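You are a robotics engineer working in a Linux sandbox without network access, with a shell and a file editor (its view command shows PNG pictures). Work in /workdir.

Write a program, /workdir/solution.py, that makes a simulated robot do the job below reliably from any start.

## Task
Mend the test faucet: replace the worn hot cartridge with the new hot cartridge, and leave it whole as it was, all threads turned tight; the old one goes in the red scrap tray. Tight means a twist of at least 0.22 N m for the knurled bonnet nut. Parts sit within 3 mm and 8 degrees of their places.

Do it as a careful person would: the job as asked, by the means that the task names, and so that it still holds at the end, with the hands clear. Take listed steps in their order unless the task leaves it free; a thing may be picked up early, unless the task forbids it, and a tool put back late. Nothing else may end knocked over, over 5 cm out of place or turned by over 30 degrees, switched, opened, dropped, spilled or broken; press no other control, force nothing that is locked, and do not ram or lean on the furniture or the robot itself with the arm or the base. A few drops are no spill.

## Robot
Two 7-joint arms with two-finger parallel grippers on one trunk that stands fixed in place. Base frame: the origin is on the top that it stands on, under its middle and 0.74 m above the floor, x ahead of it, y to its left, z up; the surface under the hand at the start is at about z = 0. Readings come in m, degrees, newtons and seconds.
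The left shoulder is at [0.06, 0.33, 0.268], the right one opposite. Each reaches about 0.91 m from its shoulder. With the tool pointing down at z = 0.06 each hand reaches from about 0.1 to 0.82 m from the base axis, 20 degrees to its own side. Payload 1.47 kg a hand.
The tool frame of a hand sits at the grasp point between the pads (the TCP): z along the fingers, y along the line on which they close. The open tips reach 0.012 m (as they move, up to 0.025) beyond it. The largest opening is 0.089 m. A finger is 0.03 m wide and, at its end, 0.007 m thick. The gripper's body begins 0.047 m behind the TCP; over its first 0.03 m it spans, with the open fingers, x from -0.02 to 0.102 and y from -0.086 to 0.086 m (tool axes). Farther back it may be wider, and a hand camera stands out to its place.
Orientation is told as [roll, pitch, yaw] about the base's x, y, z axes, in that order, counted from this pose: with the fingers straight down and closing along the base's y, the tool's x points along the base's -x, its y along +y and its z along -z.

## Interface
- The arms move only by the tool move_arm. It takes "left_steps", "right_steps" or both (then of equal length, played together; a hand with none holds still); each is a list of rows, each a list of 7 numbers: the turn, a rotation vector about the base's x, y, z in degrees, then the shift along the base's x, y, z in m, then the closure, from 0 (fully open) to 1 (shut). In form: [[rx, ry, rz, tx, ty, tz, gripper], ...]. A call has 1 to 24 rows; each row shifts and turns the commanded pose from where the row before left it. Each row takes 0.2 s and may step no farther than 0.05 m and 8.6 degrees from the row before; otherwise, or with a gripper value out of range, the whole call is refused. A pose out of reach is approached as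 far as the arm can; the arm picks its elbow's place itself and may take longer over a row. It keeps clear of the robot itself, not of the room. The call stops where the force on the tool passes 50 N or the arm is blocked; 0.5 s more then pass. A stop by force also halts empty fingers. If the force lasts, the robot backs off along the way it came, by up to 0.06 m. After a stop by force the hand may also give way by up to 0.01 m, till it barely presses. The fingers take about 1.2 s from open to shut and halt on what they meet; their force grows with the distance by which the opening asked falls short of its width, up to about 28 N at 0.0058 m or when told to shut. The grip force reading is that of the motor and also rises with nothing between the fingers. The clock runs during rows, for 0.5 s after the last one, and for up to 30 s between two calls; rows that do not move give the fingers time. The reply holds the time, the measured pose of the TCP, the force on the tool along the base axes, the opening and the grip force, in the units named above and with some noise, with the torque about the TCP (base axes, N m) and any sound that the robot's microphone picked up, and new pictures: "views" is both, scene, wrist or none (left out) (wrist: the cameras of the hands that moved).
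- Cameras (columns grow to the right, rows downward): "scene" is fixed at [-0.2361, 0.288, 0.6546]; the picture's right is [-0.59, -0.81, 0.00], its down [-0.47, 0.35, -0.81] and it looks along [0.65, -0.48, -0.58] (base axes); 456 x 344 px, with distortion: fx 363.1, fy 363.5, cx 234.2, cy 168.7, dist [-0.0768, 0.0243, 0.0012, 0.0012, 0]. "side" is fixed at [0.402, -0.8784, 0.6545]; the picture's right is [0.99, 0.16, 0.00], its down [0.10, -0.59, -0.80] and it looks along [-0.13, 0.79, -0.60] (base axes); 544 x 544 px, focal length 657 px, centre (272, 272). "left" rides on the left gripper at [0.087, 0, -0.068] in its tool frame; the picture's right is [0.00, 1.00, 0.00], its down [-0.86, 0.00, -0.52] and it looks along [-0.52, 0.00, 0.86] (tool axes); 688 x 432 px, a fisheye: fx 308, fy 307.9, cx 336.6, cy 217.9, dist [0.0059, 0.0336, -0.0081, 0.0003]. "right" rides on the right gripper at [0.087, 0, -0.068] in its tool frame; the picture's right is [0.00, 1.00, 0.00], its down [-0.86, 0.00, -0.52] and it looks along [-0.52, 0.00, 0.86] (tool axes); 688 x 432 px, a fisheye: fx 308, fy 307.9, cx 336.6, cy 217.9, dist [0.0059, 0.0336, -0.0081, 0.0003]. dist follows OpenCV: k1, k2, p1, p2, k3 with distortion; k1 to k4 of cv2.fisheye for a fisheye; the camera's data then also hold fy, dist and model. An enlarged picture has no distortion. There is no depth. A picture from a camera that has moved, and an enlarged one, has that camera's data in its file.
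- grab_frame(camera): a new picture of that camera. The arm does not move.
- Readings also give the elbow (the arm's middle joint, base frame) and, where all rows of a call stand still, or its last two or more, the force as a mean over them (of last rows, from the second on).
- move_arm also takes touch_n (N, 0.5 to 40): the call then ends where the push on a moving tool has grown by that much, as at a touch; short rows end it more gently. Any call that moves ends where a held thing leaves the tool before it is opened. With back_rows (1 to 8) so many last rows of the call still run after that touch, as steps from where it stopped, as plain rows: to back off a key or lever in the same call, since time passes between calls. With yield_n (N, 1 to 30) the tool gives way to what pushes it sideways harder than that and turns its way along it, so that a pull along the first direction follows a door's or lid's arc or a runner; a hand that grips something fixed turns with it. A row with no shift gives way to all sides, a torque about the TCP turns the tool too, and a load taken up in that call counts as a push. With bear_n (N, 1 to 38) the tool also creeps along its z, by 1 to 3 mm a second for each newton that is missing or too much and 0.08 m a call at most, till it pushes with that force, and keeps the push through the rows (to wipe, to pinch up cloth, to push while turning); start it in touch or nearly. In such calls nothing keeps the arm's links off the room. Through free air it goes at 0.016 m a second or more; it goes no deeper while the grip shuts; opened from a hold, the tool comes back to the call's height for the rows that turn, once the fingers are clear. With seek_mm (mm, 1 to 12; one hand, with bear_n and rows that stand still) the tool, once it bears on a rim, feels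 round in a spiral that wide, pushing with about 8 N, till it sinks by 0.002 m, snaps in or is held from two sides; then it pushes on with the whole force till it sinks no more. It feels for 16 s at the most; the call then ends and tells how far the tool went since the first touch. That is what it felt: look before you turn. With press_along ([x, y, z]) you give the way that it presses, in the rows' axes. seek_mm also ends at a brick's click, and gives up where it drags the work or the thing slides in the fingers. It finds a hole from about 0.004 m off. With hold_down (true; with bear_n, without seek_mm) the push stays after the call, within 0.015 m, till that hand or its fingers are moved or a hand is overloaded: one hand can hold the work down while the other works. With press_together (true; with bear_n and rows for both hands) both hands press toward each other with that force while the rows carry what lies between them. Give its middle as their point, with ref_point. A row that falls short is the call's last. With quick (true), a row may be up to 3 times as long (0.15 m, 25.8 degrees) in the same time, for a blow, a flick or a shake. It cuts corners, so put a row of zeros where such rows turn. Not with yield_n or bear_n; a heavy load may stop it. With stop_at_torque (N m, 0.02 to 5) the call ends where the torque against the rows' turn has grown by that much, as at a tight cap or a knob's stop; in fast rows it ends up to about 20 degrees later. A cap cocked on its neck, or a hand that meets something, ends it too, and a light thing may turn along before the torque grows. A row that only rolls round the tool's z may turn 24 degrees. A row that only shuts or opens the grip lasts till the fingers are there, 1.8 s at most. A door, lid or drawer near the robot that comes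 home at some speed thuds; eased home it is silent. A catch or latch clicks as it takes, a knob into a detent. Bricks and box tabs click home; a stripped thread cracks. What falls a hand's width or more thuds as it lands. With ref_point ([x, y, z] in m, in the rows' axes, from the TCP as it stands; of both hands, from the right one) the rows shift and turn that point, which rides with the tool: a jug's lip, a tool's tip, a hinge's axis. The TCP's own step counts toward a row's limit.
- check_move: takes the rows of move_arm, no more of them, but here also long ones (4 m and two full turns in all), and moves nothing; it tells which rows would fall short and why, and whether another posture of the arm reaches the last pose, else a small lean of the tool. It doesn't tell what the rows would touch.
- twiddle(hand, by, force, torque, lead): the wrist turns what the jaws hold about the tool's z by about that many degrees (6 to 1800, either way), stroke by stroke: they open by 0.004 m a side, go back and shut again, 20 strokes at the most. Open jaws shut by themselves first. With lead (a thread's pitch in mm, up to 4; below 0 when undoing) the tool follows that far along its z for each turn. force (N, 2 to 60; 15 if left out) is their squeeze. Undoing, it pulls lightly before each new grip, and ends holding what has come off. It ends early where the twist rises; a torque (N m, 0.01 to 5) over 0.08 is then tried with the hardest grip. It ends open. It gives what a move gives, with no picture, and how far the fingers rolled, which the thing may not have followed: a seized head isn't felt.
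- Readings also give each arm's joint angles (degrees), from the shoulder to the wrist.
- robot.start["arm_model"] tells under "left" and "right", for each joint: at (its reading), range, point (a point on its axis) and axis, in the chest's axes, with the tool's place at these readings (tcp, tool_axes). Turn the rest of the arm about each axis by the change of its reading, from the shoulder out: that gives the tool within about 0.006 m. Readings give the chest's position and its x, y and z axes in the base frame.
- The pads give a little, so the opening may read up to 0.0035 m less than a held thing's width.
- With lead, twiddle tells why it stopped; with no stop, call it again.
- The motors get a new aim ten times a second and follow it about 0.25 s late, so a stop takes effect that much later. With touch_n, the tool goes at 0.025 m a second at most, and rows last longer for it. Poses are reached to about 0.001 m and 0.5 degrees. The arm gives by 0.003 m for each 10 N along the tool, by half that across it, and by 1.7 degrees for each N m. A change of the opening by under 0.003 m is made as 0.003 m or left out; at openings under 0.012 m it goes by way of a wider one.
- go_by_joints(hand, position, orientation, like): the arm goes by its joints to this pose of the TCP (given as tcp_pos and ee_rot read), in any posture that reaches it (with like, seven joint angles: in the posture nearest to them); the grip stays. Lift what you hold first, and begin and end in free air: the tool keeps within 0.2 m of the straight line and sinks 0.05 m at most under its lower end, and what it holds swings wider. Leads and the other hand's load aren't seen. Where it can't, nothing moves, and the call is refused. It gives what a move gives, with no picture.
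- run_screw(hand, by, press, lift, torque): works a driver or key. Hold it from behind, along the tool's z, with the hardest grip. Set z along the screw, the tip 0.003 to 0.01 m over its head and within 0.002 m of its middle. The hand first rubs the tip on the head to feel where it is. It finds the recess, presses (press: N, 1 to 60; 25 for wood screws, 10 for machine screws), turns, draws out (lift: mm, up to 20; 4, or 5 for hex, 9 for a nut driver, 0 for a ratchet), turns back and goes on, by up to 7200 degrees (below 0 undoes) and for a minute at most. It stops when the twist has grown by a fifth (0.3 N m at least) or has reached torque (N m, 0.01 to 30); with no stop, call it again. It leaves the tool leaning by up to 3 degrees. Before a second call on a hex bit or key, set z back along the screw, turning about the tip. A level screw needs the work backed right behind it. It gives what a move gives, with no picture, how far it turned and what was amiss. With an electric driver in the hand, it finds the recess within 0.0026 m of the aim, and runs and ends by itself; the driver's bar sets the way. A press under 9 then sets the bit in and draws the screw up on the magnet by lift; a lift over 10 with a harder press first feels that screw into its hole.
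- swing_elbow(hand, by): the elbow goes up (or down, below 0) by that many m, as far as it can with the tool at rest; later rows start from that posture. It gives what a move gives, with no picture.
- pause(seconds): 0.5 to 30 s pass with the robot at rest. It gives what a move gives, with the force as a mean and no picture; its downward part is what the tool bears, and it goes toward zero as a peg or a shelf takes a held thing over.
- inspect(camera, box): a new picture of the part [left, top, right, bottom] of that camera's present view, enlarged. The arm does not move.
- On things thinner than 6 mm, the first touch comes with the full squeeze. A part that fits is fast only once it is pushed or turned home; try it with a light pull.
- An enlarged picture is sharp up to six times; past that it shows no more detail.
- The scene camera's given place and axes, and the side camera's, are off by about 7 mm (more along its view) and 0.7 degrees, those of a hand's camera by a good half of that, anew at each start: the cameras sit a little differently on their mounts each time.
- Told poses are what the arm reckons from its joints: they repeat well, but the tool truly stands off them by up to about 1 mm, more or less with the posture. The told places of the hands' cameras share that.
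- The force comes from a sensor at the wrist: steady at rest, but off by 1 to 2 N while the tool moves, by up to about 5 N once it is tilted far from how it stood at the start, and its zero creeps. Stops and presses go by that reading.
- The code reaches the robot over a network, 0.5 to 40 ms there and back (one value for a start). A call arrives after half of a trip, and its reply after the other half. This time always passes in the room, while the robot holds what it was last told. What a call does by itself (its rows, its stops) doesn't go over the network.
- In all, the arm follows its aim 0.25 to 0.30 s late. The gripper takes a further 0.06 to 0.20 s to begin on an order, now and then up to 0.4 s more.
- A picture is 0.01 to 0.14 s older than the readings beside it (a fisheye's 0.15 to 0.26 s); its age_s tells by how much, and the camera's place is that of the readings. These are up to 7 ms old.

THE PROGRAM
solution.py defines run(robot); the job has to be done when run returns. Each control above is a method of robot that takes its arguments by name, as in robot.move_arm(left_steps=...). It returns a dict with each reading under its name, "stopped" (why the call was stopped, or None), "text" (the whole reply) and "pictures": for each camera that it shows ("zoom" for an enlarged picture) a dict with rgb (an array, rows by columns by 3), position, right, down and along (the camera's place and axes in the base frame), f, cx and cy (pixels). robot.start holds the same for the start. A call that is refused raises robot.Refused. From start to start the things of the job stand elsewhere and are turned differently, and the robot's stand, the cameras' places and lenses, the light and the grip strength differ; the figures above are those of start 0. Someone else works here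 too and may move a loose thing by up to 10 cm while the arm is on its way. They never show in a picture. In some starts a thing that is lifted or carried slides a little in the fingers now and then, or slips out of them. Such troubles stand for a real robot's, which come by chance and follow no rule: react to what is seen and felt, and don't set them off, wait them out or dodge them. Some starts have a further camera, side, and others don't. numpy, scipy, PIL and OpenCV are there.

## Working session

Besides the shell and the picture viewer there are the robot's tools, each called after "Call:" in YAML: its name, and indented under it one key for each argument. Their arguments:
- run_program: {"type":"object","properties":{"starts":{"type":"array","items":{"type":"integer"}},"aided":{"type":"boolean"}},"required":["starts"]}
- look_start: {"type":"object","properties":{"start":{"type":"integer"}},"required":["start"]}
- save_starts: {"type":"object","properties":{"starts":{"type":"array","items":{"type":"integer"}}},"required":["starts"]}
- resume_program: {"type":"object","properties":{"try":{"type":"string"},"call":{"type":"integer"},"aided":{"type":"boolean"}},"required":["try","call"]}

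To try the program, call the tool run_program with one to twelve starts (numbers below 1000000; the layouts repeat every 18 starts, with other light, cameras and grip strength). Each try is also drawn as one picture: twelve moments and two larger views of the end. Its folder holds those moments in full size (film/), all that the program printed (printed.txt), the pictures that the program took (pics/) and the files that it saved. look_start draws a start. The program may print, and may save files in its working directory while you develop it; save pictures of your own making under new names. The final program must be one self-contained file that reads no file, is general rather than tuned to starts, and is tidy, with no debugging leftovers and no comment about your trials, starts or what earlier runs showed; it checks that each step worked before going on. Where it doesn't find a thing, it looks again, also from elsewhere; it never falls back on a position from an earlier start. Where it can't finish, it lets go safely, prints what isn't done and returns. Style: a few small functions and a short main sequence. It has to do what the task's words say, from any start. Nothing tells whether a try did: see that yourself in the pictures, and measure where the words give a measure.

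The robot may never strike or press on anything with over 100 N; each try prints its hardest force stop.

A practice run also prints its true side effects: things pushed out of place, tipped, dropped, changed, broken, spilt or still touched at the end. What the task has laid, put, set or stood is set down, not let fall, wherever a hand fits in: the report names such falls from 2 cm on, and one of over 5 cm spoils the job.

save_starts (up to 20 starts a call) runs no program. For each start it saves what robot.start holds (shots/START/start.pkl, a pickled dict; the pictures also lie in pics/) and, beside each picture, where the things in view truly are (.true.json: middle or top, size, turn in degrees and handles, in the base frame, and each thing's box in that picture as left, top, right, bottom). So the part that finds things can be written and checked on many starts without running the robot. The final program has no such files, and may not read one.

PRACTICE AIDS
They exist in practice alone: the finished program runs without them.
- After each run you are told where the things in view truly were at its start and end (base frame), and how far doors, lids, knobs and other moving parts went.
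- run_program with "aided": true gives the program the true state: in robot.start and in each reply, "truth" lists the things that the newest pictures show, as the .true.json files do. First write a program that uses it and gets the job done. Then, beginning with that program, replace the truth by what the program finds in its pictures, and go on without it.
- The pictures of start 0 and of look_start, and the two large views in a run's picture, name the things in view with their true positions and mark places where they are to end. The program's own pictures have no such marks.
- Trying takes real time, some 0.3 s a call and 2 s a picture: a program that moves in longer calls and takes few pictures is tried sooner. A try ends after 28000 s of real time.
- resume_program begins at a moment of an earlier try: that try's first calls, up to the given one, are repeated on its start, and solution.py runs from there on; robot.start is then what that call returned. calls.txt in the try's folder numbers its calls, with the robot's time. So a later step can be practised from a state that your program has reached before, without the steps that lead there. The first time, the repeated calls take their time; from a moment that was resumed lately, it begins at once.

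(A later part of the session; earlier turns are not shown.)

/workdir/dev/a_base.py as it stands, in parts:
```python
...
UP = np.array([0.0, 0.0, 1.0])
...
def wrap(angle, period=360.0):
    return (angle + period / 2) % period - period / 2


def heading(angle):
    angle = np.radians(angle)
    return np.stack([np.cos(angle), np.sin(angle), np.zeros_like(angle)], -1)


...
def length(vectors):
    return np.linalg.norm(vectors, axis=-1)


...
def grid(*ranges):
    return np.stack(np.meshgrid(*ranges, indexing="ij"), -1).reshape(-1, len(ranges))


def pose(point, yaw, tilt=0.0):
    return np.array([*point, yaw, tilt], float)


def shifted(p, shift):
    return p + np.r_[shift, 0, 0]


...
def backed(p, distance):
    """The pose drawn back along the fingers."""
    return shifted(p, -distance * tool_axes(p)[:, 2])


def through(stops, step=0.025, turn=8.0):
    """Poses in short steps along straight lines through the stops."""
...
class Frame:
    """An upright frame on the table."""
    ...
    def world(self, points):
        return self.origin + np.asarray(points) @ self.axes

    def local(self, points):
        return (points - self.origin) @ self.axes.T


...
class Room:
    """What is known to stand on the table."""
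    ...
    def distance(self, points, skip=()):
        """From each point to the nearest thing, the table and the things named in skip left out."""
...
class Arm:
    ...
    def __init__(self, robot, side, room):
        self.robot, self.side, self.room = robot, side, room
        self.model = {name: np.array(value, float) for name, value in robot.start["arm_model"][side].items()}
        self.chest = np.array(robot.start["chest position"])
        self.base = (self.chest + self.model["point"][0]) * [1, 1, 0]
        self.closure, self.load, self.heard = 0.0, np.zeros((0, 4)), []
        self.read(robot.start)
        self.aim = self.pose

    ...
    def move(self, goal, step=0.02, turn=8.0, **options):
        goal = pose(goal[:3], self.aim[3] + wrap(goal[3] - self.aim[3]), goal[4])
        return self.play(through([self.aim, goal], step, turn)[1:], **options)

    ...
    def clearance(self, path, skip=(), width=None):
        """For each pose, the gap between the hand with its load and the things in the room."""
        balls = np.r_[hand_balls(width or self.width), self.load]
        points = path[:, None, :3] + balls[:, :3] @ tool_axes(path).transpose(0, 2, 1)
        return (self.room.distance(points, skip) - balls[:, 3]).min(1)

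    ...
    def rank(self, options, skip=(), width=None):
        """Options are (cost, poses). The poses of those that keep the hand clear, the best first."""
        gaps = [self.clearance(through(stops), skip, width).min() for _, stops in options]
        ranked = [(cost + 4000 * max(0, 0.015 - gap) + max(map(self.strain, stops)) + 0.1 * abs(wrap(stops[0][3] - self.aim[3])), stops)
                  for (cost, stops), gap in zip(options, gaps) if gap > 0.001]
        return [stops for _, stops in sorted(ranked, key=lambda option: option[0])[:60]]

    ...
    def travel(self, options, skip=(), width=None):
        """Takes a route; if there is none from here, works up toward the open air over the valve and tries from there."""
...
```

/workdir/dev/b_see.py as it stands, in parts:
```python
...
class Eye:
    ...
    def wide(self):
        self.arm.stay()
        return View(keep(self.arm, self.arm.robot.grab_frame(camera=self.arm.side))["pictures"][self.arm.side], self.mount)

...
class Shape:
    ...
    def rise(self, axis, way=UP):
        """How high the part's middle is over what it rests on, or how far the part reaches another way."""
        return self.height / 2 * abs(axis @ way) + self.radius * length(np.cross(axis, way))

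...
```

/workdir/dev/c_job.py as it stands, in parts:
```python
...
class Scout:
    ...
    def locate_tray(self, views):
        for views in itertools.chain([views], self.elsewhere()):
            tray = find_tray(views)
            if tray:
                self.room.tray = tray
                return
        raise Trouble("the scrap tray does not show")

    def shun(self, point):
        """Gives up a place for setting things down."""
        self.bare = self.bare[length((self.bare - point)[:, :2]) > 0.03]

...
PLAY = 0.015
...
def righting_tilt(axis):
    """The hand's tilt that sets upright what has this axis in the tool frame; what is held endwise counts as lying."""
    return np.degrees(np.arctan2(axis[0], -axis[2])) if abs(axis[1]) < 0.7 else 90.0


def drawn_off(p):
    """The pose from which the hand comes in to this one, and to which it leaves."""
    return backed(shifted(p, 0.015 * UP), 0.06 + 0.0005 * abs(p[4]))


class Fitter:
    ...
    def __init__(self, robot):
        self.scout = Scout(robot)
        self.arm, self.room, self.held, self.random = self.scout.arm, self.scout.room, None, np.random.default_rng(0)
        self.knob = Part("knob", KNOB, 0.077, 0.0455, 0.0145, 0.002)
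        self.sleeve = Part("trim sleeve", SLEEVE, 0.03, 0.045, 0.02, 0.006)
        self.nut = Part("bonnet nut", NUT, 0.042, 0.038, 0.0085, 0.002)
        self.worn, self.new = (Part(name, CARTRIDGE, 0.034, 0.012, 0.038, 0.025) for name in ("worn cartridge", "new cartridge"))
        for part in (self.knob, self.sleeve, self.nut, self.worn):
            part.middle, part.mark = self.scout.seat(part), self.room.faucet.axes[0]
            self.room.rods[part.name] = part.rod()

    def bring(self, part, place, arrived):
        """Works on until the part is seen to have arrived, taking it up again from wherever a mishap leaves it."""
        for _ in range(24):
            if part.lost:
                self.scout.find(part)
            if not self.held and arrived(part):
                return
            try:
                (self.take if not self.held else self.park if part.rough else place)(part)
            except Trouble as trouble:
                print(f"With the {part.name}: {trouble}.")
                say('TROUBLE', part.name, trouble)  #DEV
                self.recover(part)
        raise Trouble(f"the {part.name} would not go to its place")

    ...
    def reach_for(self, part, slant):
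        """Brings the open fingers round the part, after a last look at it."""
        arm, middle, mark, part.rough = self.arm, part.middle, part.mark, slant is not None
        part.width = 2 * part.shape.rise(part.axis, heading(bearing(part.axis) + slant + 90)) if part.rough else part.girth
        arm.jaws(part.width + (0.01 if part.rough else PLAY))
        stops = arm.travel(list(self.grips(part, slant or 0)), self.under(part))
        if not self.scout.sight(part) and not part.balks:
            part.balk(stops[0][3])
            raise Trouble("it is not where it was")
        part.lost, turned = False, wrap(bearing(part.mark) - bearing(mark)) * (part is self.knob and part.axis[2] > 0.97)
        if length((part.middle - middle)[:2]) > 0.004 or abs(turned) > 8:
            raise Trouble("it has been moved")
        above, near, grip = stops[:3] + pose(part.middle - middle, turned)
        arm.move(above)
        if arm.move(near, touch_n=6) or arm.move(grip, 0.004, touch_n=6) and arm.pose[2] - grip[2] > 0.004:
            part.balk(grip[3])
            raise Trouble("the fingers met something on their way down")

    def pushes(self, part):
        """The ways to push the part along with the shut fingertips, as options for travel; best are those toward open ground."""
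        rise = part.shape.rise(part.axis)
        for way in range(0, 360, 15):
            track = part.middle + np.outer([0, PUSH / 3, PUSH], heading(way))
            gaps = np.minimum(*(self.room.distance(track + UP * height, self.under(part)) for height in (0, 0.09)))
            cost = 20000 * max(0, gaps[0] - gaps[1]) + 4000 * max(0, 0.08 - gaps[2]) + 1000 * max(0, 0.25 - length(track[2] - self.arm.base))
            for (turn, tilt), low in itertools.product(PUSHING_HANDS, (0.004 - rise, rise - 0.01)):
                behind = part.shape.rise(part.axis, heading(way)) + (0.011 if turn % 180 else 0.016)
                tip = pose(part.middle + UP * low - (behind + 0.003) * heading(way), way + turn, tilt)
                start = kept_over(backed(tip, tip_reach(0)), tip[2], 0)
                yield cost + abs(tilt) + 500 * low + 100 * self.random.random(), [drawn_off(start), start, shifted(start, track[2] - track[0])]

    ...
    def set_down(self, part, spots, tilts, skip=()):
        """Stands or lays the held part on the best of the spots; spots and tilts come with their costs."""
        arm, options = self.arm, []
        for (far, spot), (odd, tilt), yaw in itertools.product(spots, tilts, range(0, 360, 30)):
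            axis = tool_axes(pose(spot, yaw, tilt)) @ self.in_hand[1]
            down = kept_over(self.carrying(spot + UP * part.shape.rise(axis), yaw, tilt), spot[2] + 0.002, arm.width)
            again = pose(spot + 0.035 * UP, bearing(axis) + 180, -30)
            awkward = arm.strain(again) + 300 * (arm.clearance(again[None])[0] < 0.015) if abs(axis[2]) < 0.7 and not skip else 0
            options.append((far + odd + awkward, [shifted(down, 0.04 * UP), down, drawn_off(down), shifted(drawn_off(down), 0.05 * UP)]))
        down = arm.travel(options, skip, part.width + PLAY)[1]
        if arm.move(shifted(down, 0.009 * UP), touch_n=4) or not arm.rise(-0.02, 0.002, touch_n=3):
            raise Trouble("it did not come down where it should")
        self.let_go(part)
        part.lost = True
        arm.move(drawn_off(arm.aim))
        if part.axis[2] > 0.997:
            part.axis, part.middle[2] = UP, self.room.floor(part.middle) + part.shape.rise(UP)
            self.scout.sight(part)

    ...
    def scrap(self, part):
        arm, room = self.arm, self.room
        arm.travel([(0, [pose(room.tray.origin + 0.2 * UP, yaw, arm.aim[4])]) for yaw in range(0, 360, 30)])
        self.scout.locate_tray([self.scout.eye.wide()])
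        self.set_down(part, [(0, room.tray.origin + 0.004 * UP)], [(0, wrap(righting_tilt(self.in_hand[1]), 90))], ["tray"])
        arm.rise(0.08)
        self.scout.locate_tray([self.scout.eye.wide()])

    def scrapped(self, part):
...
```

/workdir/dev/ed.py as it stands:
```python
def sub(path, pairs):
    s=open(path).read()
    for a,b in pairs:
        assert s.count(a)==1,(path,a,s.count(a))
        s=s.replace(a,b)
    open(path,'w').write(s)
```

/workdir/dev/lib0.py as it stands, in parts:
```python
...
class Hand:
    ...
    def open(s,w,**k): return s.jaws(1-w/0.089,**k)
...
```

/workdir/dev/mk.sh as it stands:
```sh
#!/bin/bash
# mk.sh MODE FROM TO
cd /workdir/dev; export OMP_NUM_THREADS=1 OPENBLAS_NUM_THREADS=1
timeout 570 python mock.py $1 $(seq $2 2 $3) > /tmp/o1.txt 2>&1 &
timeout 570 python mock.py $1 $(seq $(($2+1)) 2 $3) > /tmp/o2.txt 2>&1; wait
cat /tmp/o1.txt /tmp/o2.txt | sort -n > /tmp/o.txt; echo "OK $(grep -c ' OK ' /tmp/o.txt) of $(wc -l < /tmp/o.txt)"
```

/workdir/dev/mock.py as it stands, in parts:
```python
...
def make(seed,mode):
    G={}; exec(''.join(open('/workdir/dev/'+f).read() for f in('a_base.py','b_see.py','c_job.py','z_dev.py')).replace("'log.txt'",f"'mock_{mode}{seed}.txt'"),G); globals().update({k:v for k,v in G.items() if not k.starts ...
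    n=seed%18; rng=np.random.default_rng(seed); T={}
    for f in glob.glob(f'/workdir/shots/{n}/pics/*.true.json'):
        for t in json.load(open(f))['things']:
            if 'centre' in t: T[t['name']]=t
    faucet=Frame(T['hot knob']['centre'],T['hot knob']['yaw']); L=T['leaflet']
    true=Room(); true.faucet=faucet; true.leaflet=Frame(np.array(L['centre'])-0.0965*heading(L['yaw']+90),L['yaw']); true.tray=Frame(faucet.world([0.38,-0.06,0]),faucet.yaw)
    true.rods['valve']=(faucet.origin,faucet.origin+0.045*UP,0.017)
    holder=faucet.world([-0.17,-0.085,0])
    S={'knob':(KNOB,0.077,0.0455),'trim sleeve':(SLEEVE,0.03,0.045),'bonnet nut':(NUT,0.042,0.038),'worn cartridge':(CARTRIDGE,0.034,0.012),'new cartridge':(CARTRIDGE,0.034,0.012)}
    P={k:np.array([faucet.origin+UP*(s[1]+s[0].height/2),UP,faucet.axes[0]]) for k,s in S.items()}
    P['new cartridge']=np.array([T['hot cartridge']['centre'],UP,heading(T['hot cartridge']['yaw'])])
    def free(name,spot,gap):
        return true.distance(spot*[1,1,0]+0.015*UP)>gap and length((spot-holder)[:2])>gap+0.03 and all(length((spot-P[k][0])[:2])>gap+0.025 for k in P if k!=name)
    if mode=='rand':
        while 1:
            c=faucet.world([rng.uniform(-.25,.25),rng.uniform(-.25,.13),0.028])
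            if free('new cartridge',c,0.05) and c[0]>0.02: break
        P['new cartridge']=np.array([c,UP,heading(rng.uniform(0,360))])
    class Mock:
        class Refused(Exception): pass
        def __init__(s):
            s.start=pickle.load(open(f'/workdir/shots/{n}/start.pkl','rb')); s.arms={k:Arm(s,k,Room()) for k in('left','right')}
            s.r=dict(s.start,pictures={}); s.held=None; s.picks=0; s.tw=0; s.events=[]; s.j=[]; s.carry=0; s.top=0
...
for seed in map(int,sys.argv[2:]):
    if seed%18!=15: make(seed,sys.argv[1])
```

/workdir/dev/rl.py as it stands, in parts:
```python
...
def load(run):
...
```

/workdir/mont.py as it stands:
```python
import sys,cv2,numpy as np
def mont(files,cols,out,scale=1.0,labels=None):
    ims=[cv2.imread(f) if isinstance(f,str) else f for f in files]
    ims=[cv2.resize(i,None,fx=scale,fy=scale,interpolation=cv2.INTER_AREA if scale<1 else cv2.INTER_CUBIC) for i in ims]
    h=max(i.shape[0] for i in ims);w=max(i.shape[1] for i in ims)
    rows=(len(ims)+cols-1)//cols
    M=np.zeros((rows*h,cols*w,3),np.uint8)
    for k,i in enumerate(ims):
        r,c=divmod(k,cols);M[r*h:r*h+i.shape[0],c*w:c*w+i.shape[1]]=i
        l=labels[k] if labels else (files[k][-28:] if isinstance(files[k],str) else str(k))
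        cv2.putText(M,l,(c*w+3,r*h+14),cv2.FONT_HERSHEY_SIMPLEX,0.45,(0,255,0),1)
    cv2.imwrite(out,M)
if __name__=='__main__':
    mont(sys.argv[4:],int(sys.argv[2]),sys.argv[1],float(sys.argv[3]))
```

Call:
run_program:
  starts: [100,101,102,103,104,105,106,107,108,109,110,111]
  aided: false

```text
start 100: the program ran to its end; ended at 490 s after 326 calls; force stops 0; side effects: none; picture: runs/022_start100/film.png
truly, at the start (base frame, m): hot cartridge middle [0.156, -0.254, 0.028], turned -19.0 degrees; trim sleeve middle [0.247, -0.007, 0.048], turned -45.0 degrees; trim sleeve middle [0.389, -0.148, 0.048], turned -45.0 degrees; hot knob middle [0.247, -0.007, 0.092], turned -45.0 degrees; cold knob middle [0.389, -0.148, 0.092], turned -45.0 degrees; red scrap tray top [0.474, -0.318, 0.004], turned -45.0 degrees; leaflet middle [0.493, 0.06, 0.133], turned -36.0 degrees; red scrap tray middle [0.474, -0.318, 0.011], turned -45.0 degrees
truly, at the end (base frame, m): hot cartridge middle [0.247, -0.007, 0.062], turned 135.0 degrees; trim sleeve middle [0.247, -0.007, 0.048], turned -45.0 degrees; trim sleeve middle [0.389, -0.148, 0.048], turned -45.0 degrees; hot knob middle [0.247, -0.007, 0.092], turned -46.0 degrees; cold knob middle [0.389, -0.148, 0.092], turned -45.0 degrees; worn hot cartridge middle [0.473, -0.318, 0.032], turned -90.0 degrees; red scrap tray top [0.474, -0.318, 0.004], turned -45.0 degrees; leaflet middle [0.493, 0.06, 0.133], turned -36.0 degrees; faucet grease tin middle [0.148, 0.53, 0.02], turned -45.0 degrees
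The faucet is mended.

start 101: the program ran to its end; ended at 470 s after 328 calls; force stops 0; side effects: none; picture: runs/022_start101/film.png
truly, at the start (base frame, m): hot cartridge middle [0.503, 0.462, 0.028], turned 55.0 degrees; trim sleeve middle [0.453, 0.212, 0.048], turned -135.0 degrees; trim sleeve middle [0.311, 0.071, 0.048], turned -135.0 degrees; hot knob middle [0.453, 0.212, 0.092], turned -135.0 degrees; cold knob middle [0.311, 0.071, 0.092], turned -135.0 degrees; red scrap tray top [0.141, -0.014, 0.004], turned -135.0 degrees; leaflet middle [0.573, -0.053, 0.133], turned -132.0 degrees
truly, at the end (base frame, m): hot cartridge middle [0.452, 0.211, 0.062], turned 45.0 degrees; trim sleeve middle [0.452, 0.213, 0.048], turned -134.0 degrees; trim sleeve middle [0.311, 0.071, 0.048], turned -135.0 degrees; hot knob middle [0.453, 0.212, 0.092], turned -135.0 degrees; cold knob middle [0.311, 0.071, 0.092], turned -135.0 degrees; worn hot cartridge middle [0.141, -0.015, 0.032], turned -151.0 degrees; red scrap tray top [0.141, -0.014, 0.004], turned -135.0 degrees; leaflet middle [0.573, -0.053, 0.133], turned -132.0 degrees
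The faucet is mended.

start 102: the program ran to its end; ended at 814 s after 518 calls; force stops 0; side effects: none; picture: runs/022_start102/film.png
truly, at the start (base frame, m): hot cartridge middle [0.271, -0.248, 0.028], turned 152.0 degrees; trim sleeve middle [0.212, -0.042, 0.048], turned -45.0 degrees; trim sleeve middle [0.354, -0.184, 0.048], turned -45.0 degrees; hot knob middle [0.212, -0.042, 0.092], turned -45.0 degrees; cold knob middle [0.354, -0.184, 0.092], turned -45.0 degrees; red scrap tray top [0.439, -0.353, 0.004], turned -45.0 degrees; leaflet middle [0.54, -0.024, 0.133], turned -48.0 degrees; red scrap tray middle [0.439, -0.353, 0.011], turned -45.0 degrees
truly, at the end (base frame, m): hot cartridge middle [0.213, -0.043, 0.062], turned -44.0 degrees; trim sleeve middle [0.212, -0.044, 0.048], turned -31.0 degrees; trim sleeve middle [0.354, -0.184, 0.048], turned -45.0 degrees; hot knob middle [0.212, -0.042, 0.092], turned -45.0 degrees; cold knob middle [0.354, -0.184, 0.092], turned -45.0 degrees; worn hot cartridge middle [0.437, -0.356, 0.032], turned 53.0 degrees; red scrap tray top [0.439, -0.353, 0.004], turned -45.0 degrees; leaflet middle [0.545, -0.02, 0.133], turned -49.0 degrees
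With the trim sleeve: stopped in row 19 (right hand): the held thing left the tool; the commanded pose is now the measured one.
The faucet is mended.

start 103: the program ran to its end; ended at 455 s after 308 calls; force stops 0; side effects: none; picture: runs/022_start103/film.png
truly, at the start (base frame, m): hot cartridge middle [0.177, -0.101, 0.028], turned 37.0 degrees; trim sleeve middle [0.283, -0.042, 0.048], turned -45.0 degrees; trim sleeve middle [0.424, -0.184, 0.048], turned -45.0 degrees; hot knob middle [0.283, -0.042, 0.092], turned -45.0 degrees; cold knob middle [0.424, -0.184, 0.092], turned -45.0 degrees; red scrap tray top [0.509, -0.353, 0.004], turned -45.0 degrees; leaflet middle [0.583, -0.051, 0.133], turned -55.0 degrees; red scrap tray middle [0.509, -0.353, 0.011], turned -45.0 degrees
truly, at the end (base frame, m): hot cartridge middle [0.283, -0.042, 0.062], turned 134.0 degrees; trim sleeve middle [0.283, -0.042, 0.048], turned -45.0 degrees; trim sleeve middle [0.424, -0.184, 0.048], turned -45.0 degrees; hot knob middle [0.283, -0.042, 0.092], turned -46.0 degrees; cold knob middle [0.424, -0.184, 0.092], turned -45.0 degrees; worn hot cartridge middle [0.511, -0.353, 0.032], turned -80.0 degrees; red scrap tray top [0.509, -0.353, 0.004], turned -45.0 degrees; leaflet middle [0.583, -0.051, 0.133], turned -55.0 degrees; faucet grease tin middle [0.184, 0.495, 0.02], turned -45.0 degrees
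The faucet is mended.

start 104: the program ran to its end; ended at 438 s after 310 calls; force stops 0; side effects: none; picture: runs/022_start104/film.png
truly, at the start (base frame, m): hot cartridge middle [0.109, 0.105, 0.028], turned -9.0 degrees; trim sleeve middle [0.283, -0.042, 0.048], turned -45.0 degrees; trim sleeve middle [0.424, -0.184, 0.048], turned -45.0 degrees; hot knob middle [0.283, -0.042, 0.092], turned -45.0 degrees; cold knob middle [0.424, -0.184, 0.092], turned -45.0 degrees; red scrap tray top [0.509, -0.353, 0.004], turned -45.0 degrees; leaflet middle [0.469, 0.048, 0.133], turned -32.0 degrees
truly, at the end (base frame, m): hot cartridge middle [0.282, -0.043, 0.062], turned -45.0 degrees; trim sleeve middle [0.283, -0.042, 0.048], turned -44.0 degrees; trim sleeve middle [0.424, -0.184, 0.048], turned -45.0 degrees; hot knob middle [0.283, -0.042, 0.092], turned -45.0 degrees; cold knob middle [0.424, -0.184, 0.092], turned -45.0 degrees; worn hot cartridge middle [0.508, -0.354, 0.032], turned -90.0 degrees; red scrap tray top [0.509, -0.353, 0.004], turned -45.0 degrees; leaflet middle [0.469, 0.048, 0.133], turned -32.0 degrees; faucet grease tin middle [0.184, 0.495, 0.02], turned -45.0 degrees
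The faucet is mended.

start 105: the program ran to its end; ended at 348 s after 334 calls; force stops 0; side effects: none; picture: runs/022_start105/film.png
truly, at the start (base frame, m): hot cartridge middle [0.17, 0.039, 0.028], turned -58.0 degrees; trim sleeve middle [0.283, -0.042, 0.048], turned -45.0 degrees; trim sleeve middle [0.424, -0.184, 0.048], turned -45.0 degrees; hot knob middle [0.283, -0.042, 0.092], turned -45.0 degrees; cold knob middle [0.424, -0.184, 0.092], turned -45.0 degrees; red scrap tray top [0.28, -0.215, 0.004], turned -180.0 degrees; leaflet middle [0.477, 0.064, 0.133], turned -48.0 degrees; red scrap tray middle [0.28, -0.215, 0.011], turned -180.0 degrees
truly, at the end (base frame, m): hot cartridge middle [0.17, 0.039, 0.028], turned -58.0 degrees; trim sleeve middle [0.16, -0.093, 0.018], turned -90.0 degrees; trim sleeve middle [0.424, -0.184, 0.048], turned -45.0 degrees; knurled bonnet nut middle [0.386, -0.319, 0.009], turned -88.0 degrees; hot knob middle [0.223, 0.098, 0.016], turned -60.0 degrees; cold knob middle [0.424, -0.184, 0.092], turned -45.0 degrees; worn hot cartridge middle [0.557, -0.249, 0.028], turned -60.0 degrees; red scrap tray top [0.28, -0.215, 0.004], turned -180.0 degrees; leaflet middle [0.477, 0.064, 0.133], turned -48.0 degrees; red scrap tray middle [0.28, -0.215, 0.011], turned -180.0 degrees; faucet grease tin middle [0.184, 0.495, 0.02], turned -45.0 degrees
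With the worn cartridge: the arm has no clear way there.
With the worn cartridge: the arm has no clear way there.
With the worn cartridge: the arm has no clear way there.
With the worn cartridge: the arm has no clear way there.
With the worn cartridge: the arm has no clear way there.
With the worn cartridge: the arm has no clear way there.
With the worn cartridge: the arm has no clear way there.
With the worn cartridge: the arm has no clear way there.
With the worn cartridge: the arm has no clear way there.
With the worn cartridge: the arm has no clear way there.
With the worn cartridge: the arm has no clear way there.
With the worn cartridge: the arm has no clear way there.
With the worn cartridge: the arm has no clear way there.
With the worn cartridge: the arm has no clear way there.
With the worn cartridge: the arm has no clear way there.
With the worn cartridge: the arm has no clear way there.
With the worn cartridge: the arm has no clear way there.
With the worn cartridge: the arm has no clear way there.
With the worn cartridge: the arm has no clear way there.
With the worn cartridge: the arm has no clear way there.
With the worn cartridge: the arm has no clear way there.
With the worn cartridge: the arm has no clear way there.
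With the worn cartridge: the arm has no clear way there.
Stopped, as the worn cartridge would not go to its place. Not done: scrap the worn cartridge, fit the new cartridge, fit the bonnet nut, fit the trim sleeve, fit the knob.

start 106: the program ran to its end; ended at 480 s after 342 calls; force stops 0; side effects: none; picture: runs/022_start106/film.png
truly, at the start (base frame, m): hot cartridge middle [0.288, 0.195, 0.028], turned -102.0 degrees; trim sleeve middle [0.453, 0.212, 0.048], turned -135.0 degrees; trim sleeve middle [0.311, 0.071, 0.048], turned -135.0 degrees; hot knob middle [0.453, 0.212, 0.092], turned -135.0 degrees; cold knob middle [0.311, 0.071, 0.092], turned -135.0 degrees; red scrap tray top [0.141, -0.014, 0.004], turned -135.0 degrees; leaflet middle [0.624, 0.024, 0.133], turned -139.0 degrees
truly, at the end (base frame, m): hot cartridge middle [0.453, 0.213, 0.062], turned 45.0 degrees; trim sleeve middle [0.451, 0.212, 0.048], turned -134.0 degrees; trim sleeve middle [0.311, 0.071, 0.048], turned -135.0 degrees; hot knob middle [0.453, 0.212, 0.092], turned -135.0 degrees; cold knob middle [0.311, 0.071, 0.092], turned -135.0 degrees; worn hot cartridge middle [0.14, -0.014, 0.032], turned -150.0 degrees; red scrap tray top [0.141, -0.014, 0.004], turned -135.0 degrees; leaflet middle [0.624, 0.024, 0.133], turned -139.0 degrees
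The faucet is mended.

start 107: the program ran to its end; ended at 459 s after 317 calls; force stops 0; side effects: none; picture: runs/022_start107/film.png
truly, at the start (base frame, m): hot cartridge middle [0.567, 0.265, 0.028], turned -26.0 degrees; trim sleeve middle [0.453, 0.212, 0.048], turned -135.0 degrees; trim sleeve middle [0.311, 0.071, 0.048], turned -135.0 degrees; hot knob middle [0.453, 0.212, 0.092], turned -135.0 degrees; cold knob middle [0.311, 0.071, 0.092], turned -135.0 degrees; red scrap tray top [0.141, -0.014, 0.004], turned -135.0 degrees; leaflet middle [0.598, 0.035, 0.133], turned -139.0 degrees
truly, at the end (base frame, m): hot cartridge middle [0.453, 0.211, 0.062], turned 47.0 degrees; trim sleeve middle [0.452, 0.212, 0.048], turned -134.0 degrees; trim sleeve middle [0.311, 0.071, 0.048], turned -135.0 degrees; hot knob middle [0.453, 0.212, 0.092], turned -135.0 degrees; cold knob middle [0.311, 0.071, 0.092], turned -135.0 degrees; worn hot cartridge middle [0.14, -0.016, 0.032], turned -150.0 degrees; red scrap tray top [0.141, -0.014, 0.004], turned -135.0 degrees; leaflet middle [0.598, 0.035, 0.133], turned -139.0 degrees
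The faucet is mended.

start 108: the program ran to its end; ended at 551 s after 383 calls; force stops 0; side effects: none; picture: runs/022_start108/film.png
truly, at the start (base frame, m): hot cartridge middle [0.15, 0.081, 0.028], turned 33.0 degrees; trim sleeve middle [0.283, -0.042, 0.048], turned -45.0 degrees; trim sleeve middle [0.424, -0.184, 0.048], turned -45.0 degrees; hot knob middle [0.283, -0.042, 0.092], turned -45.0 degrees; cold knob middle [0.424, -0.184, 0.092], turned -45.0 degrees; red scrap tray top [0.509, -0.353, 0.004], turned -45.0 degrees; red scrap tray middle [0.509, -0.353, 0.011], turned -45.0 degrees; leaflet middle [0.53, 0.108, 0.133], turned -51.0 degrees
truly, at the end (base frame, m): hot cartridge middle [0.283, -0.043, 0.062], turned 135.0 degrees; trim sleeve middle [0.282, -0.042, 0.048], turned -45.0 degrees; trim sleeve middle [0.424, -0.184, 0.048], turned -45.0 degrees; hot knob middle [0.283, -0.042, 0.092], turned -45.0 degrees; cold knob middle [0.424, -0.184, 0.092], turned -45.0 degrees; worn hot cartridge middle [0.51, -0.353, 0.032], turned -90.0 degrees; red scrap tray top [0.509, -0.353, 0.004], turned -45.0 degrees; leaflet middle [0.53, 0.108, 0.133], turned -51.0 degrees; faucet grease tin middle [0.184, 0.495, 0.02], turned -45.0 degrees
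With the knob: the fingers did not close on it.
The faucet is mended.

start 109: the program ran to its end; ended at 490 s after 312 calls; force stops 0; side effects: none; picture: runs/022_start109/film.png
truly, at the start (base frame, m): hot cartridge middle [0.257, 0.077, 0.028], turned 86.0 degrees; trim sleeve middle [0.212, -0.042, 0.048], turned -45.0 degrees; trim sleeve middle [0.354, -0.184, 0.048], turned -45.0 degrees; hot knob middle [0.212, -0.042, 0.092], turned -45.0 degrees; cold knob middle [0.354, -0.184, 0.092], turned -45.0 degrees; red scrap tray top [0.439, -0.353, 0.004], turned -45.0 degrees; red scrap tray middle [0.439, -0.353, 0.011], turned -45.0 degrees; leaflet middle [0.526, 0.006, 0.133], turned -42.0 degrees
truly, at the end (base frame, m): hot cartridge middle [0.212, -0.042, 0.062], turned 135.0 degrees; trim sleeve middle [0.212, -0.043, 0.048], turned -44.0 degrees; trim sleeve middle [0.354, -0.184, 0.048], turned -45.0 degrees; hot knob middle [0.212, -0.042, 0.092], turned -46.0 degrees; cold knob middle [0.354, -0.184, 0.092], turned -45.0 degrees; worn hot cartridge middle [0.44, -0.355, 0.032], turned -90.0 degrees; red scrap tray top [0.439, -0.353, 0.004], turned -45.0 degrees; leaflet middle [0.526, 0.006, 0.133], turned -42.0 degrees
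The faucet is mended.

start 110: the program ran to its end; ended at 416 s after 302 calls; force stops 0; side effects: none; picture: runs/022_start110/film.png
truly, at the start (base frame, m): hot cartridge middle [0.564, 0.25, 0.028], turned 35.0 degrees; trim sleeve middle [0.453, 0.212, 0.048], turned -135.0 degrees; trim sleeve middle [0.311, 0.071, 0.048], turned -135.0 degrees; hot knob middle [0.453, 0.212, 0.092], turned -135.0 degrees; cold knob middle [0.311, 0.071, 0.092], turned -135.0 degrees; red scrap tray top [0.141, -0.014, 0.004], turned -135.0 degrees; leaflet middle [0.561, 0.006, 0.133], turned -131.0 degrees
truly, at the end (base frame, m): hot cartridge middle [0.453, 0.212, 0.062], turned 45.0 degrees; trim sleeve middle [0.453, 0.213, 0.048], turned -134.0 degrees; trim sleeve middle [0.311, 0.071, 0.048], turned -135.0 degrees; hot knob middle [0.453, 0.212, 0.092], turned -135.0 degrees; cold knob middle [0.311, 0.071, 0.092], turned -135.0 degrees; worn hot cartridge middle [0.142, -0.015, 0.032], turned -150.0 degrees; red scrap tray top [0.141, -0.014, 0.004], turned -135.0 degrees; leaflet middle [0.561, 0.006, 0.133], turned -131.0 degrees
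The faucet is mended.

start 111: the program ran to its end; ended at 923 s after 722 calls; force stops 0; side effects: none; picture: runs/022_start111/film.png
truly, at the start (base frame, m): hot cartridge middle [0.244, 0.082, 0.028], turned 55.0 degrees; trim sleeve middle [0.283, -0.042, 0.048], turned -45.0 degrees; trim sleeve middle [0.424, -0.184, 0.048], turned -45.0 degrees; hot knob middle [0.283, -0.042, 0.092], turned -45.0 degrees; cold knob middle [0.424, -0.184, 0.092], turned -45.0 degrees; red scrap tray top [0.509, -0.353, 0.004], turned -45.0 degrees; leaflet middle [0.5, 0.022, 0.133], turned -44.0 degrees; red scrap tray middle [0.509, -0.353, 0.011], turned -45.0 degrees
truly, at the end (base frame, m): hot cartridge middle [0.283, -0.043, 0.062], turned 135.0 degrees; trim sleeve middle [0.283, -0.043, 0.048], turned -127.0 degrees; trim sleeve middle [0.424, -0.184, 0.048], turned -45.0 degrees; hot knob middle [0.283, -0.042, 0.092], turned -46.0 degrees; cold knob middle [0.424, -0.184, 0.092], turned -45.0 degrees; worn hot cartridge middle [0.509, -0.354, 0.032], turned -90.0 degrees; red scrap tray top [0.509, -0.353, 0.004], turned -45.0 degrees; leaflet middle [0.5, 0.022, 0.133], turned -44.0 degrees; faucet grease tin middle [0.184, 0.495, 0.02], turned -45.0 degrees
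With the trim sleeve: stopped in row 5 (right hand): the held thing left the tool; the commanded pose is now the measured one.
With the trim sleeve: stopped in row 8 (right hand): the held thing left the tool; the commanded pose is now the measured one.
With the knob: the fingers did not close on it.
The faucet is mended.
```

View /workdir/runs/022_start105/film.png

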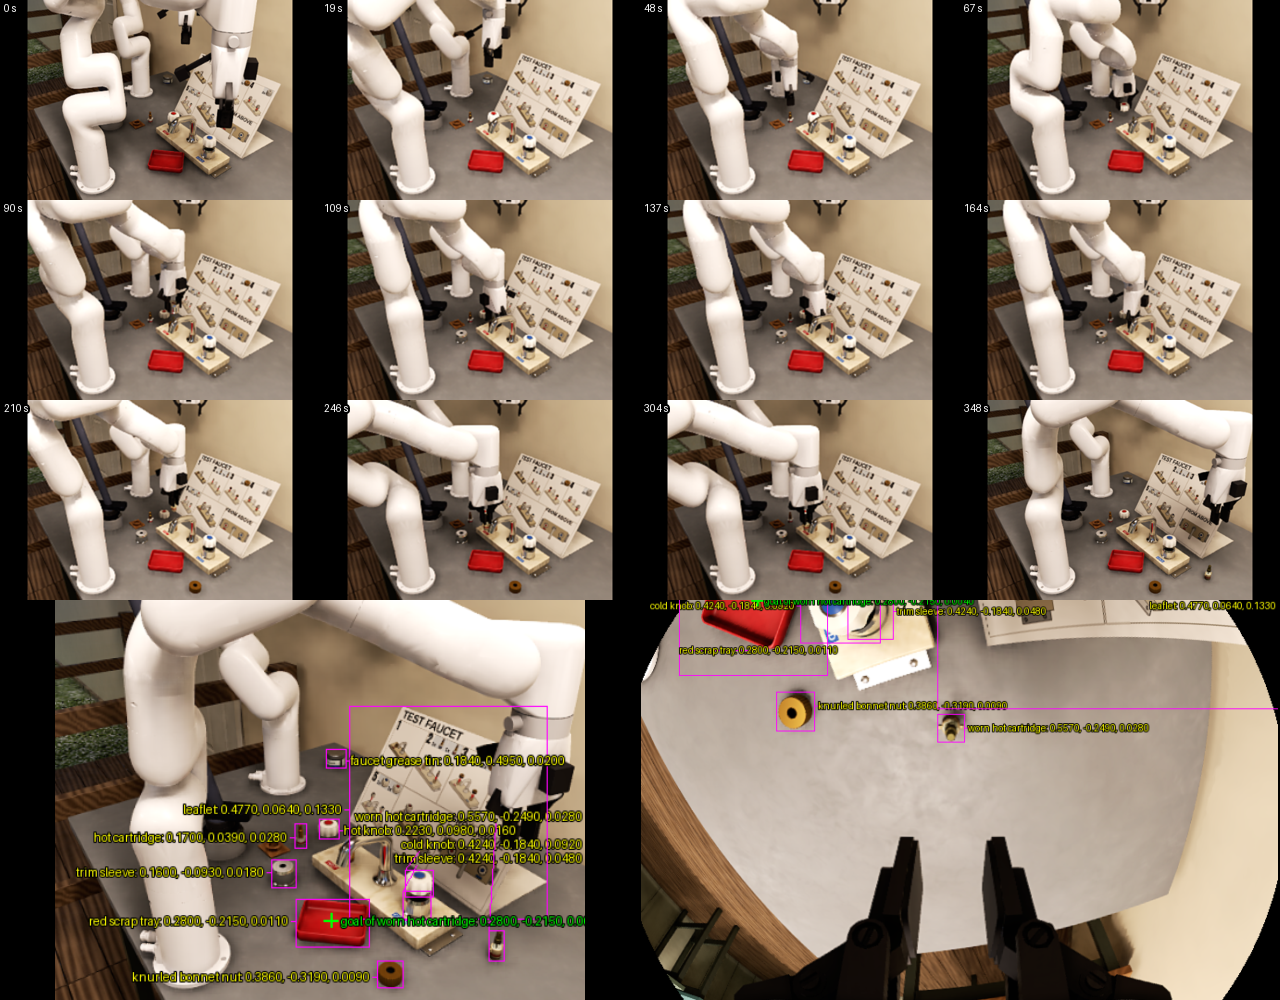

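Call:
save_starts:
  starts: [15,33,51]

```text
start 15: the simulator could not run this start; take another
shots/33: start.pkl, pics/000_scene.true.json, pics/000_right.true.json, pics/000_left.true.json, pics/000_side.true.json
shots/51: start.pkl, pics/000_scene.true.json, pics/000_right.true.json, pics/000_left.true.json, pics/000_side.true.json
```

```bash
cd /workdir/dev; ls ../shots | tr '\n' ' '; cat > t31.py <<'E'
from rl import *
for n in sorted(map(int,__import__('os').listdir('/workdir/shots'))):
    T={}
    for f in glob.glob(f'/workdir/shots/{n}/pics/*.true.json'):
        for t in json.load(open(f))['things']:
            if 'centre' in t: T[t['name']]=t
    if 'hot knob' not in T or n>17 and n%18!=15: continue
    f=Frame(T['hot knob']['centre'],T['hot knob']['yaw'])
    print(n,f.origin[:2].round(2),f.yaw,' '.join('%s %s %d'%(k[-9:],f.local(np.array(t['centre']))[:2].round(2),wrap(t['yaw']-f.yaw)) for k,t in T.items() if not any(w in k for w in('knob','sleeve','worn','cold','nut'))))
E
python t31.py
```

```text
0 1 10 11 12 13 14 16 17 2 3 33 4 5 51 6 7 8 9 0 [ 0.28 -0.04] -45.0 cartridge [-0.18 -0.01] 78 leaflet [0.07 0.28] -6 crap tray [ 0.38 -0.06] 0
1 [ 0.21 -0.04] -45.0 cartridge [-0.05  0.12] 131 leaflet [0.19 0.26] 3 crap tray [ 0.38 -0.06] 0
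2 [0.45 0.21] -135.0 cartridge [-0.11  0.05] 170 leaflet [0.07 0.22] 4
3 [ 0.28 -0.04] -45.0 cartridge [-0.12  0.06] 100 leaflet [0.11 0.2 ] 1
4 [0.21 0.03] -45.0 cartridge [ 0.16 -0.23] -15 leaflet [0.25 0.18] 2 crap tray [ 0.38 -0.06] 0
5 [ 0.27 -0.13] -90.0 cartridge [ 0.05 -0.24] 158 leaflet [0.23 0.23] -4
6 [ 0.25 -0.01] -45.0 cartridge [-0.14  0.04] 155 leaflet [0.12 0.28] -7 crap tray [ 0.38 -0.06] 0
7 [ 0.27 -0.13] -90.0 cartridge [ 0.09 -0.18] 156 leaflet [0.2 0.2] -5 crap tray [ 0.38 -0.06] 0
8 [ 0.18 -0.01] -45.0 cartridge [ 0.08 -0.2 ] 54 leaflet [0.2  0.25] 4 crap tray [ 0.38 -0.06] 0
9 [0.45 0.21] -135.0 cartridge [-0.06 -0.08] -34 leaflet [0.05 0.28] -5
10 [ 0.25 -0.01] -45.0 cartridge [ 0.11 -0.24] 26 leaflet [0.13 0.22] 9
11 [0.45 0.21] -135.0 cartridge [-0.21 -0.14] -170 leaflet [0.1  0.27] 3
12 [ 0.21 -0.04] -45.0 cartridge [ 0.19 -0.1 ] -163 leaflet [0.22 0.24] -3 crap tray [ 0.38 -0.06] 0
13 [ 0.28 -0.04] -45.0 cartridge [-0.03 -0.12] 82 leaflet [0.22 0.21] -10 crap tray [ 0.38 -0.06] 0
14 [ 0.28 -0.04] -45.0 cartridge [-0.23 -0.02] 36 leaflet [0.07 0.2 ] 13 crap tray [ 0.38 -0.06] 0
16 [0.45 0.21] -135.0 cartridge [ 0.13 -0.1 ] 33 leaflet [0.01 0.25] -4
17 [0.45 0.21] -135.0 cartridge [-0.12  0.04] 109 leaflet [0.02 0.23] -4 crap tray [ 0.38 -0.06] 0
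33 [ 0.28 -0.04] -45.0 cartridge [-0.14 -0.02] -13 leaflet [0.06 0.21] -3 crap tray [ 0.12 -0.12] -135
51 [ 0.28 -0.04] -45.0 cartridge [-0.14 -0.02] -13 crap tray [ 0.12 -0.12] -135 leaflet [0.06 0.21] -3
```

```bash
cd /workdir/dev; cp -r ../shots/33 ../shots/15; python - <<'E'
from ed import sub
sub('c_job.py',[
('''        arm, room = self.arm, self.room
        arm.travel([(0, [pose(room.tray.origin + 0.2 * UP, yaw, arm.aim[4])]) for yaw in range(0, 360, 30)])
        self.scout.locate_tray([self.scout.eye.wide()])
        self.set_down(part, [(0, room.tray.origin + 0.004 * UP)], [(0, wrap(righting_tilt(self.in_hand[1]), 90))], ["tray"])
        arm.rise(0.08)
        self.scout.locate_tray([self.scout.eye.wide()])
''','''        """Sets the part down in the tray; off its middle or aslant only if something is in the hand's way."""
        spots, rest = grid([0, -0.025, 0.025], [0, -0.012, 0.012], [0.004]), wrap(righting_tilt(self.in_hand[1]), 90)
        tilts = [(6 * abs(lean), rest + lean) for lean in (0, -12, 12, -25, 25, -40, 40)]
        self.scout.check_tray()
        self.set_down(part, zip(3000 * length(spots), self.room.tray.world(spots)), tilts, ["tray"])
        self.scout.check_tray()
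'''),
('''    def shun(self, point):
''','''    def check_tray(self):
        """Looks down at the tray, in case it has been moved."""
        stands = grid([0.2, 0.26], range(0, 360, 30), [0, -20, 20])
        self.arm.travel([(500 * high + abs(tilt), [backed(pose(self.room.tray.origin, yaw, tilt), high)]) for high, yaw, tilt in stands])
        self.locate_tray([self.eye.wide()])

    def shun(self, point):
'''),
])
sub('mock.py',[
("    if seed%18!=15: make(seed,sys.argv[1])","    make(seed,sys.argv[1])"),
("    true.rods['valve']=(faucet.origin,faucet.origin+0.045*UP,0.017)\n","    if n==15: true.tray=Frame(T['red scrap tray']['centre'],T['red scrap tray']['yaw'])\n    true.rods['valve']=(faucet.origin,faucet.origin+0.045*UP,0.017)\n"),
("    if mode=='rand':\n","""    if mode=='tray':
        while 1:
            true.tray=None; t=Frame(faucet.world([rng.uniform(-.28,.4),rng.uniform(-.28,.13),0]),rng.uniform(0,180)); pts=t.world(grid([-.06,0,.06],[-.045,0,.045],[0.01]))
            if true.distance(pts).min()>0.01 and length(pts-holder).min()>0.04 and pts[:,0].min()>0.0 and min(length(t.origin-[.06,.33,0]),length(t.origin-[.06,-.33,0]),length(t.origin))>0.15: break
        true.tray=t; print(seed,'tray',faucet.local(t.origin)[:2].round(2),t.origin[:2].round(2),end=' ')
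    if mode in('rand','tray'):
"""),
])
E
python mock.py plain 15; grep -E "route|no way" /tmp/mock_plain15.txt | sed -n 12,20p; ./mk.sh tray 0 71;  grep -v " OK " /tmp/o.txt | cut -c1-220
```

```text
15 FAIL clock 182 cpu 23 carry 4.2 top 0.31 j3 43 j4 171 j7 139 noway 10 | knob@[0.23 0.09] trim@[ 0.16 -0.09] bonn@[ 0.39 -0.32] worn@[0.14 0.11] | WWWWW?  stuck. Not done: scrap the worn cartridge, 
   route 9 top 0.14 plan 0.0s [0.283, -0.042, 0.063, -45.0, 0.0] no. 1 [53.0, -2.0, -1.0, 150.0, -0.0, 31.0, -83.0]
   route 11 top 0.15 plan 0.2s [0.163, -0.091, 0.158, 0.0, -0.0] no. 1 [67.0, -40.0, 0.0, 163.0, 0.0, 57.0, -113.0]
   route 20 top 0.14 plan 0.0s [0.283, -0.042, 0.069, -15.0, 0.0] no. 1 [37.0, -3.0, 15.0, 150.0, 1.0, 32.0, -114.0]
   route 24 top 0.24 plan 0.2s [0.389, -0.318, 0.151, -60.0, 0.0] no. 1 [14.0, -22.0, -12.0, 152.0, -6.0, 50.0, -113.0]
   route 21 top 0.20 plan 0.0s [0.283, -0.042, 0.085, -45.0, 0.0] no. 1 [34.0, -6.0, 18.0, 150.0, 3.0, 36.0, -85.0]
   route 9 top 0.20 plan 0.0s [0.246, -0.156, 0.188, -60.0, -20.0] no. 1 [32.0, -38.0, 24.0, 155.0, -4.0, 68.0, -68.0]
   no way {'ranked': 60} [  0.2458  -0.1558   0.1879 -60.     -20.    ] [ 31.7474 -38.4478  24.4624 155.3078  -4.0615  67.7766 -67.81  ]
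   route 11 top 0.30 plan 0.0s [0.283, -0.042, 0.3, -60.0, 0.0] no. 1 [31.0, -24.0, 18.0, 127.0, 7.0, 76.0, -74.0]
   no way {'ranked': 60} [  0.283  -0.042   0.3   -60.      0.   ] [ 30.9959 -23.5893  17.6873 126.9497   7.2102  75.7536 -74.4926]
OK 72 of 72
```

```bash
cd /workdir/dev; python - <<'E'
from ed import sub
sub('c_job.py',[
("[shifted(down, 0.04 * UP), down, drawn_off(down), shifted(drawn_off(down), 0.05 * UP)]))\n        down = arm.travel(options, skip, part.width + PLAY)[1]\n",
 "[shifted(drawn_off(down), 0.04 * UP), drawn_off(down), down]))\n        _, above, down = arm.travel(options, skip, part.width + PLAY)\n        arm.move((above + down) / 2)\n"),
])
E
python mock.py plain 15 33 51; grep -E "route|no way" /tmp/mock_plain15.txt | sed -n 17,20p
```

```text
15 OK  clock 264 cpu 4 carry 3.6 top 0.24 j3 49 j4 171 j7 139 noway 0 | knob@[0.23 0.09] trim@[ 0.16 -0.09] bonn@[ 0.39 -0.32] worn@[ 0.28 -0.23] |  
33 OK  clock 264 cpu 3 carry 3.6 top 0.24 j3 49 j4 171 j7 139 noway 0 | knob@[0.23 0.09] trim@[ 0.16 -0.09] bonn@[ 0.39 -0.32] worn@[ 0.28 -0.23] |  
51 OK  clock 264 cpu 4 carry 3.6 top 0.24 j3 49 j4 171 j7 139 noway 0 | knob@[0.23 0.09] trim@[ 0.16 -0.09] bonn@[ 0.39 -0.32] worn@[ 0.28 -0.23] |  
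   route 9 top 0.20 plan 0.1s [0.246, -0.156, 0.188, -60.0, -20.0] no. 1 [32.0, -38.0, 24.0, 155.0, -4.0, 68.0, -68.0]
   route 11 top 0.24 plan 0.5s [0.282, -0.231, 0.056, -60.0, 12.0] no. 1 [34.0, -24.0, -21.0, 172.0, 6.0, 34.0, -110.0]
   route 9 top 0.20 plan 0.0s [0.246, -0.156, 0.188, -60.0, -20.0] no. 1 [33.0, -38.0, 24.0, 155.0, -5.0, 68.0, -67.0]
   route 23 top 0.20 plan 0.1s [0.315, -0.24, 0.127, -200.0, -20.0] no. 1 [-7.0, -18.0, 19.0, 150.0, 17.0, 65.0, 20.0]
```

```bash
cd /workdir/dev; python - <<'E'
from ed import sub
sub('c_job.py',[
("        arm.move((above + down) / 2)\n","        arm.move(above)\n"),
("self.arm, self.room, self.held, self.random = self.scout.arm, self.scout.room, None, np.random.default_rng(0)","self.arm, self.room, self.held = self.scout.arm, self.scout.room, None"),
(" + 500 * low + 100 * self.random.random(), "," + 500 * low, "),
("        for _ in range(24):\n            if part.lost:\n","        for attempt in range(24):\n            self.arm.whim = np.clip(25 * (attempt - 1), 0, 100)\n            if part.lost:\n"),
])
sub('a_base.py',[
("        self.closure, self.load, self.heard = 0.0, np.zeros((0, 4)), []\n","        self.closure, self.load, self.heard = 0.0, np.zeros((0, 4)), []\n        self.whim, self.random = 0, np.random.default_rng(0)\n"),
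('''        """Options are (cost, poses). The poses of those that keep the hand clear, the best first."""
        gaps = [self.clearance(through(stops), skip, width).min() for _, stops in options]
        ranked = [(cost + 4000 * max(0, 0.015 - gap) + max(map(self.strain, stops)) + 0.1 * abs(wrap(stops[0][3] - self.aim[3])), stops)
                  for (cost, stops), gap in zip(options, gaps) if gap > 0.001]
''','''        """Options are (cost, poses). The poses of those that keep the hand clear, the best first, give or take the whim."""
        ranked = []
        for cost, stops in options:
            gap = self.clearance(through(stops), skip, width).min()
            if gap > 0.001:
                cost += np.interp(gap, [0, 0.005, 0.015], [120, 40, 0]) + max(map(self.strain, stops))
                ranked.append((cost + 0.1 * abs(wrap(stops[0][3] - self.aim[3])) + self.whim * self.random.random(), stops))
'''),
])
sub('mock.py',[
("    true=Room(); true.faucet=faucet;","""    if mode=='shift':
        old=faucet; yaw=old.yaw+float(os.environ.get('TURN',0))*rng.choice([-1,1]); faucet=Frame(old.world([.1,0,0])-0.1*heading(yaw)+np.r_[rng.uniform(-.06,.08),rng.uniform(-.08,.08),0],yaw)
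        L=dict(centre=faucet.world([rng.uniform(0,.25),rng.uniform(.18,.28),0]),yaw=yaw+rng.uniform(-12,12)); print(seed,'at',faucet.origin[:2].round(2),yaw,end=' ')
    true=Room(); true.faucet=faucet;"""),
("    if n==15:","    if n==15 and mode!='shift':"),
("    if mode=='tray':\n","    if mode=='tray' or mode=='shift' and (rng.random()<0.25 or length(true.tray.origin)<0.14 or true.tray.origin[0]<0.05):\n"),
("if mode in('rand','tray'):","if mode in('rand','tray','shift'):"),
])
E
./mk.sh shift 0 143;  grep -v " OK " /tmp/o.txt | cut -c1-250
```

```text
OK 140 of 144
25 at [ 0.21 -0.18] -90.0 25 FAIL clock 111 cpu 13 carry 0.8 top 0.15 j3 51 j4 175 j7 141 noway 9 | knob@[0.2  0.03] trim@[0.3  0.03] | WWWWW?  stuck. Not done: take off the bonnet nut, s
26 at [ 0.15 -0.08] -45.0 26 FAIL clock 76 cpu 27 carry 0.6 top 0.20 j3 128 j4 172 j7 153 noway 21 | knob@[ 0.45 -0.3 ] | WWWWW?  stuck. Not done: take off the trim sleeve, 
43 at [ 0.22 -0.21] -90.0 43 FAIL clock 123 cpu 11 carry 0.7 top 0.15 j3 61 j4 177 j7 165 noway 8 | knob@[ 0.22 -0.07] trim@[ 0.31 -0.09] | WWWWW?  stuck. Not done: take off the bonnet nut, s
113 at [ 0.23 -0.19] -90.0 113 FAIL clock 219 cpu 8 carry 3.1 top 0.32 j3 78 j4 175 j7 150 noway 10 | knob@[ 0.23 -0.05] trim@[0.29 0.03] bonn@[0.19 0.05] worn@[ 0.17 -0.57] new @[ 0.31 -0.52] | WWWWW?  stuck. Not done: fit the new cartridge, fit
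```

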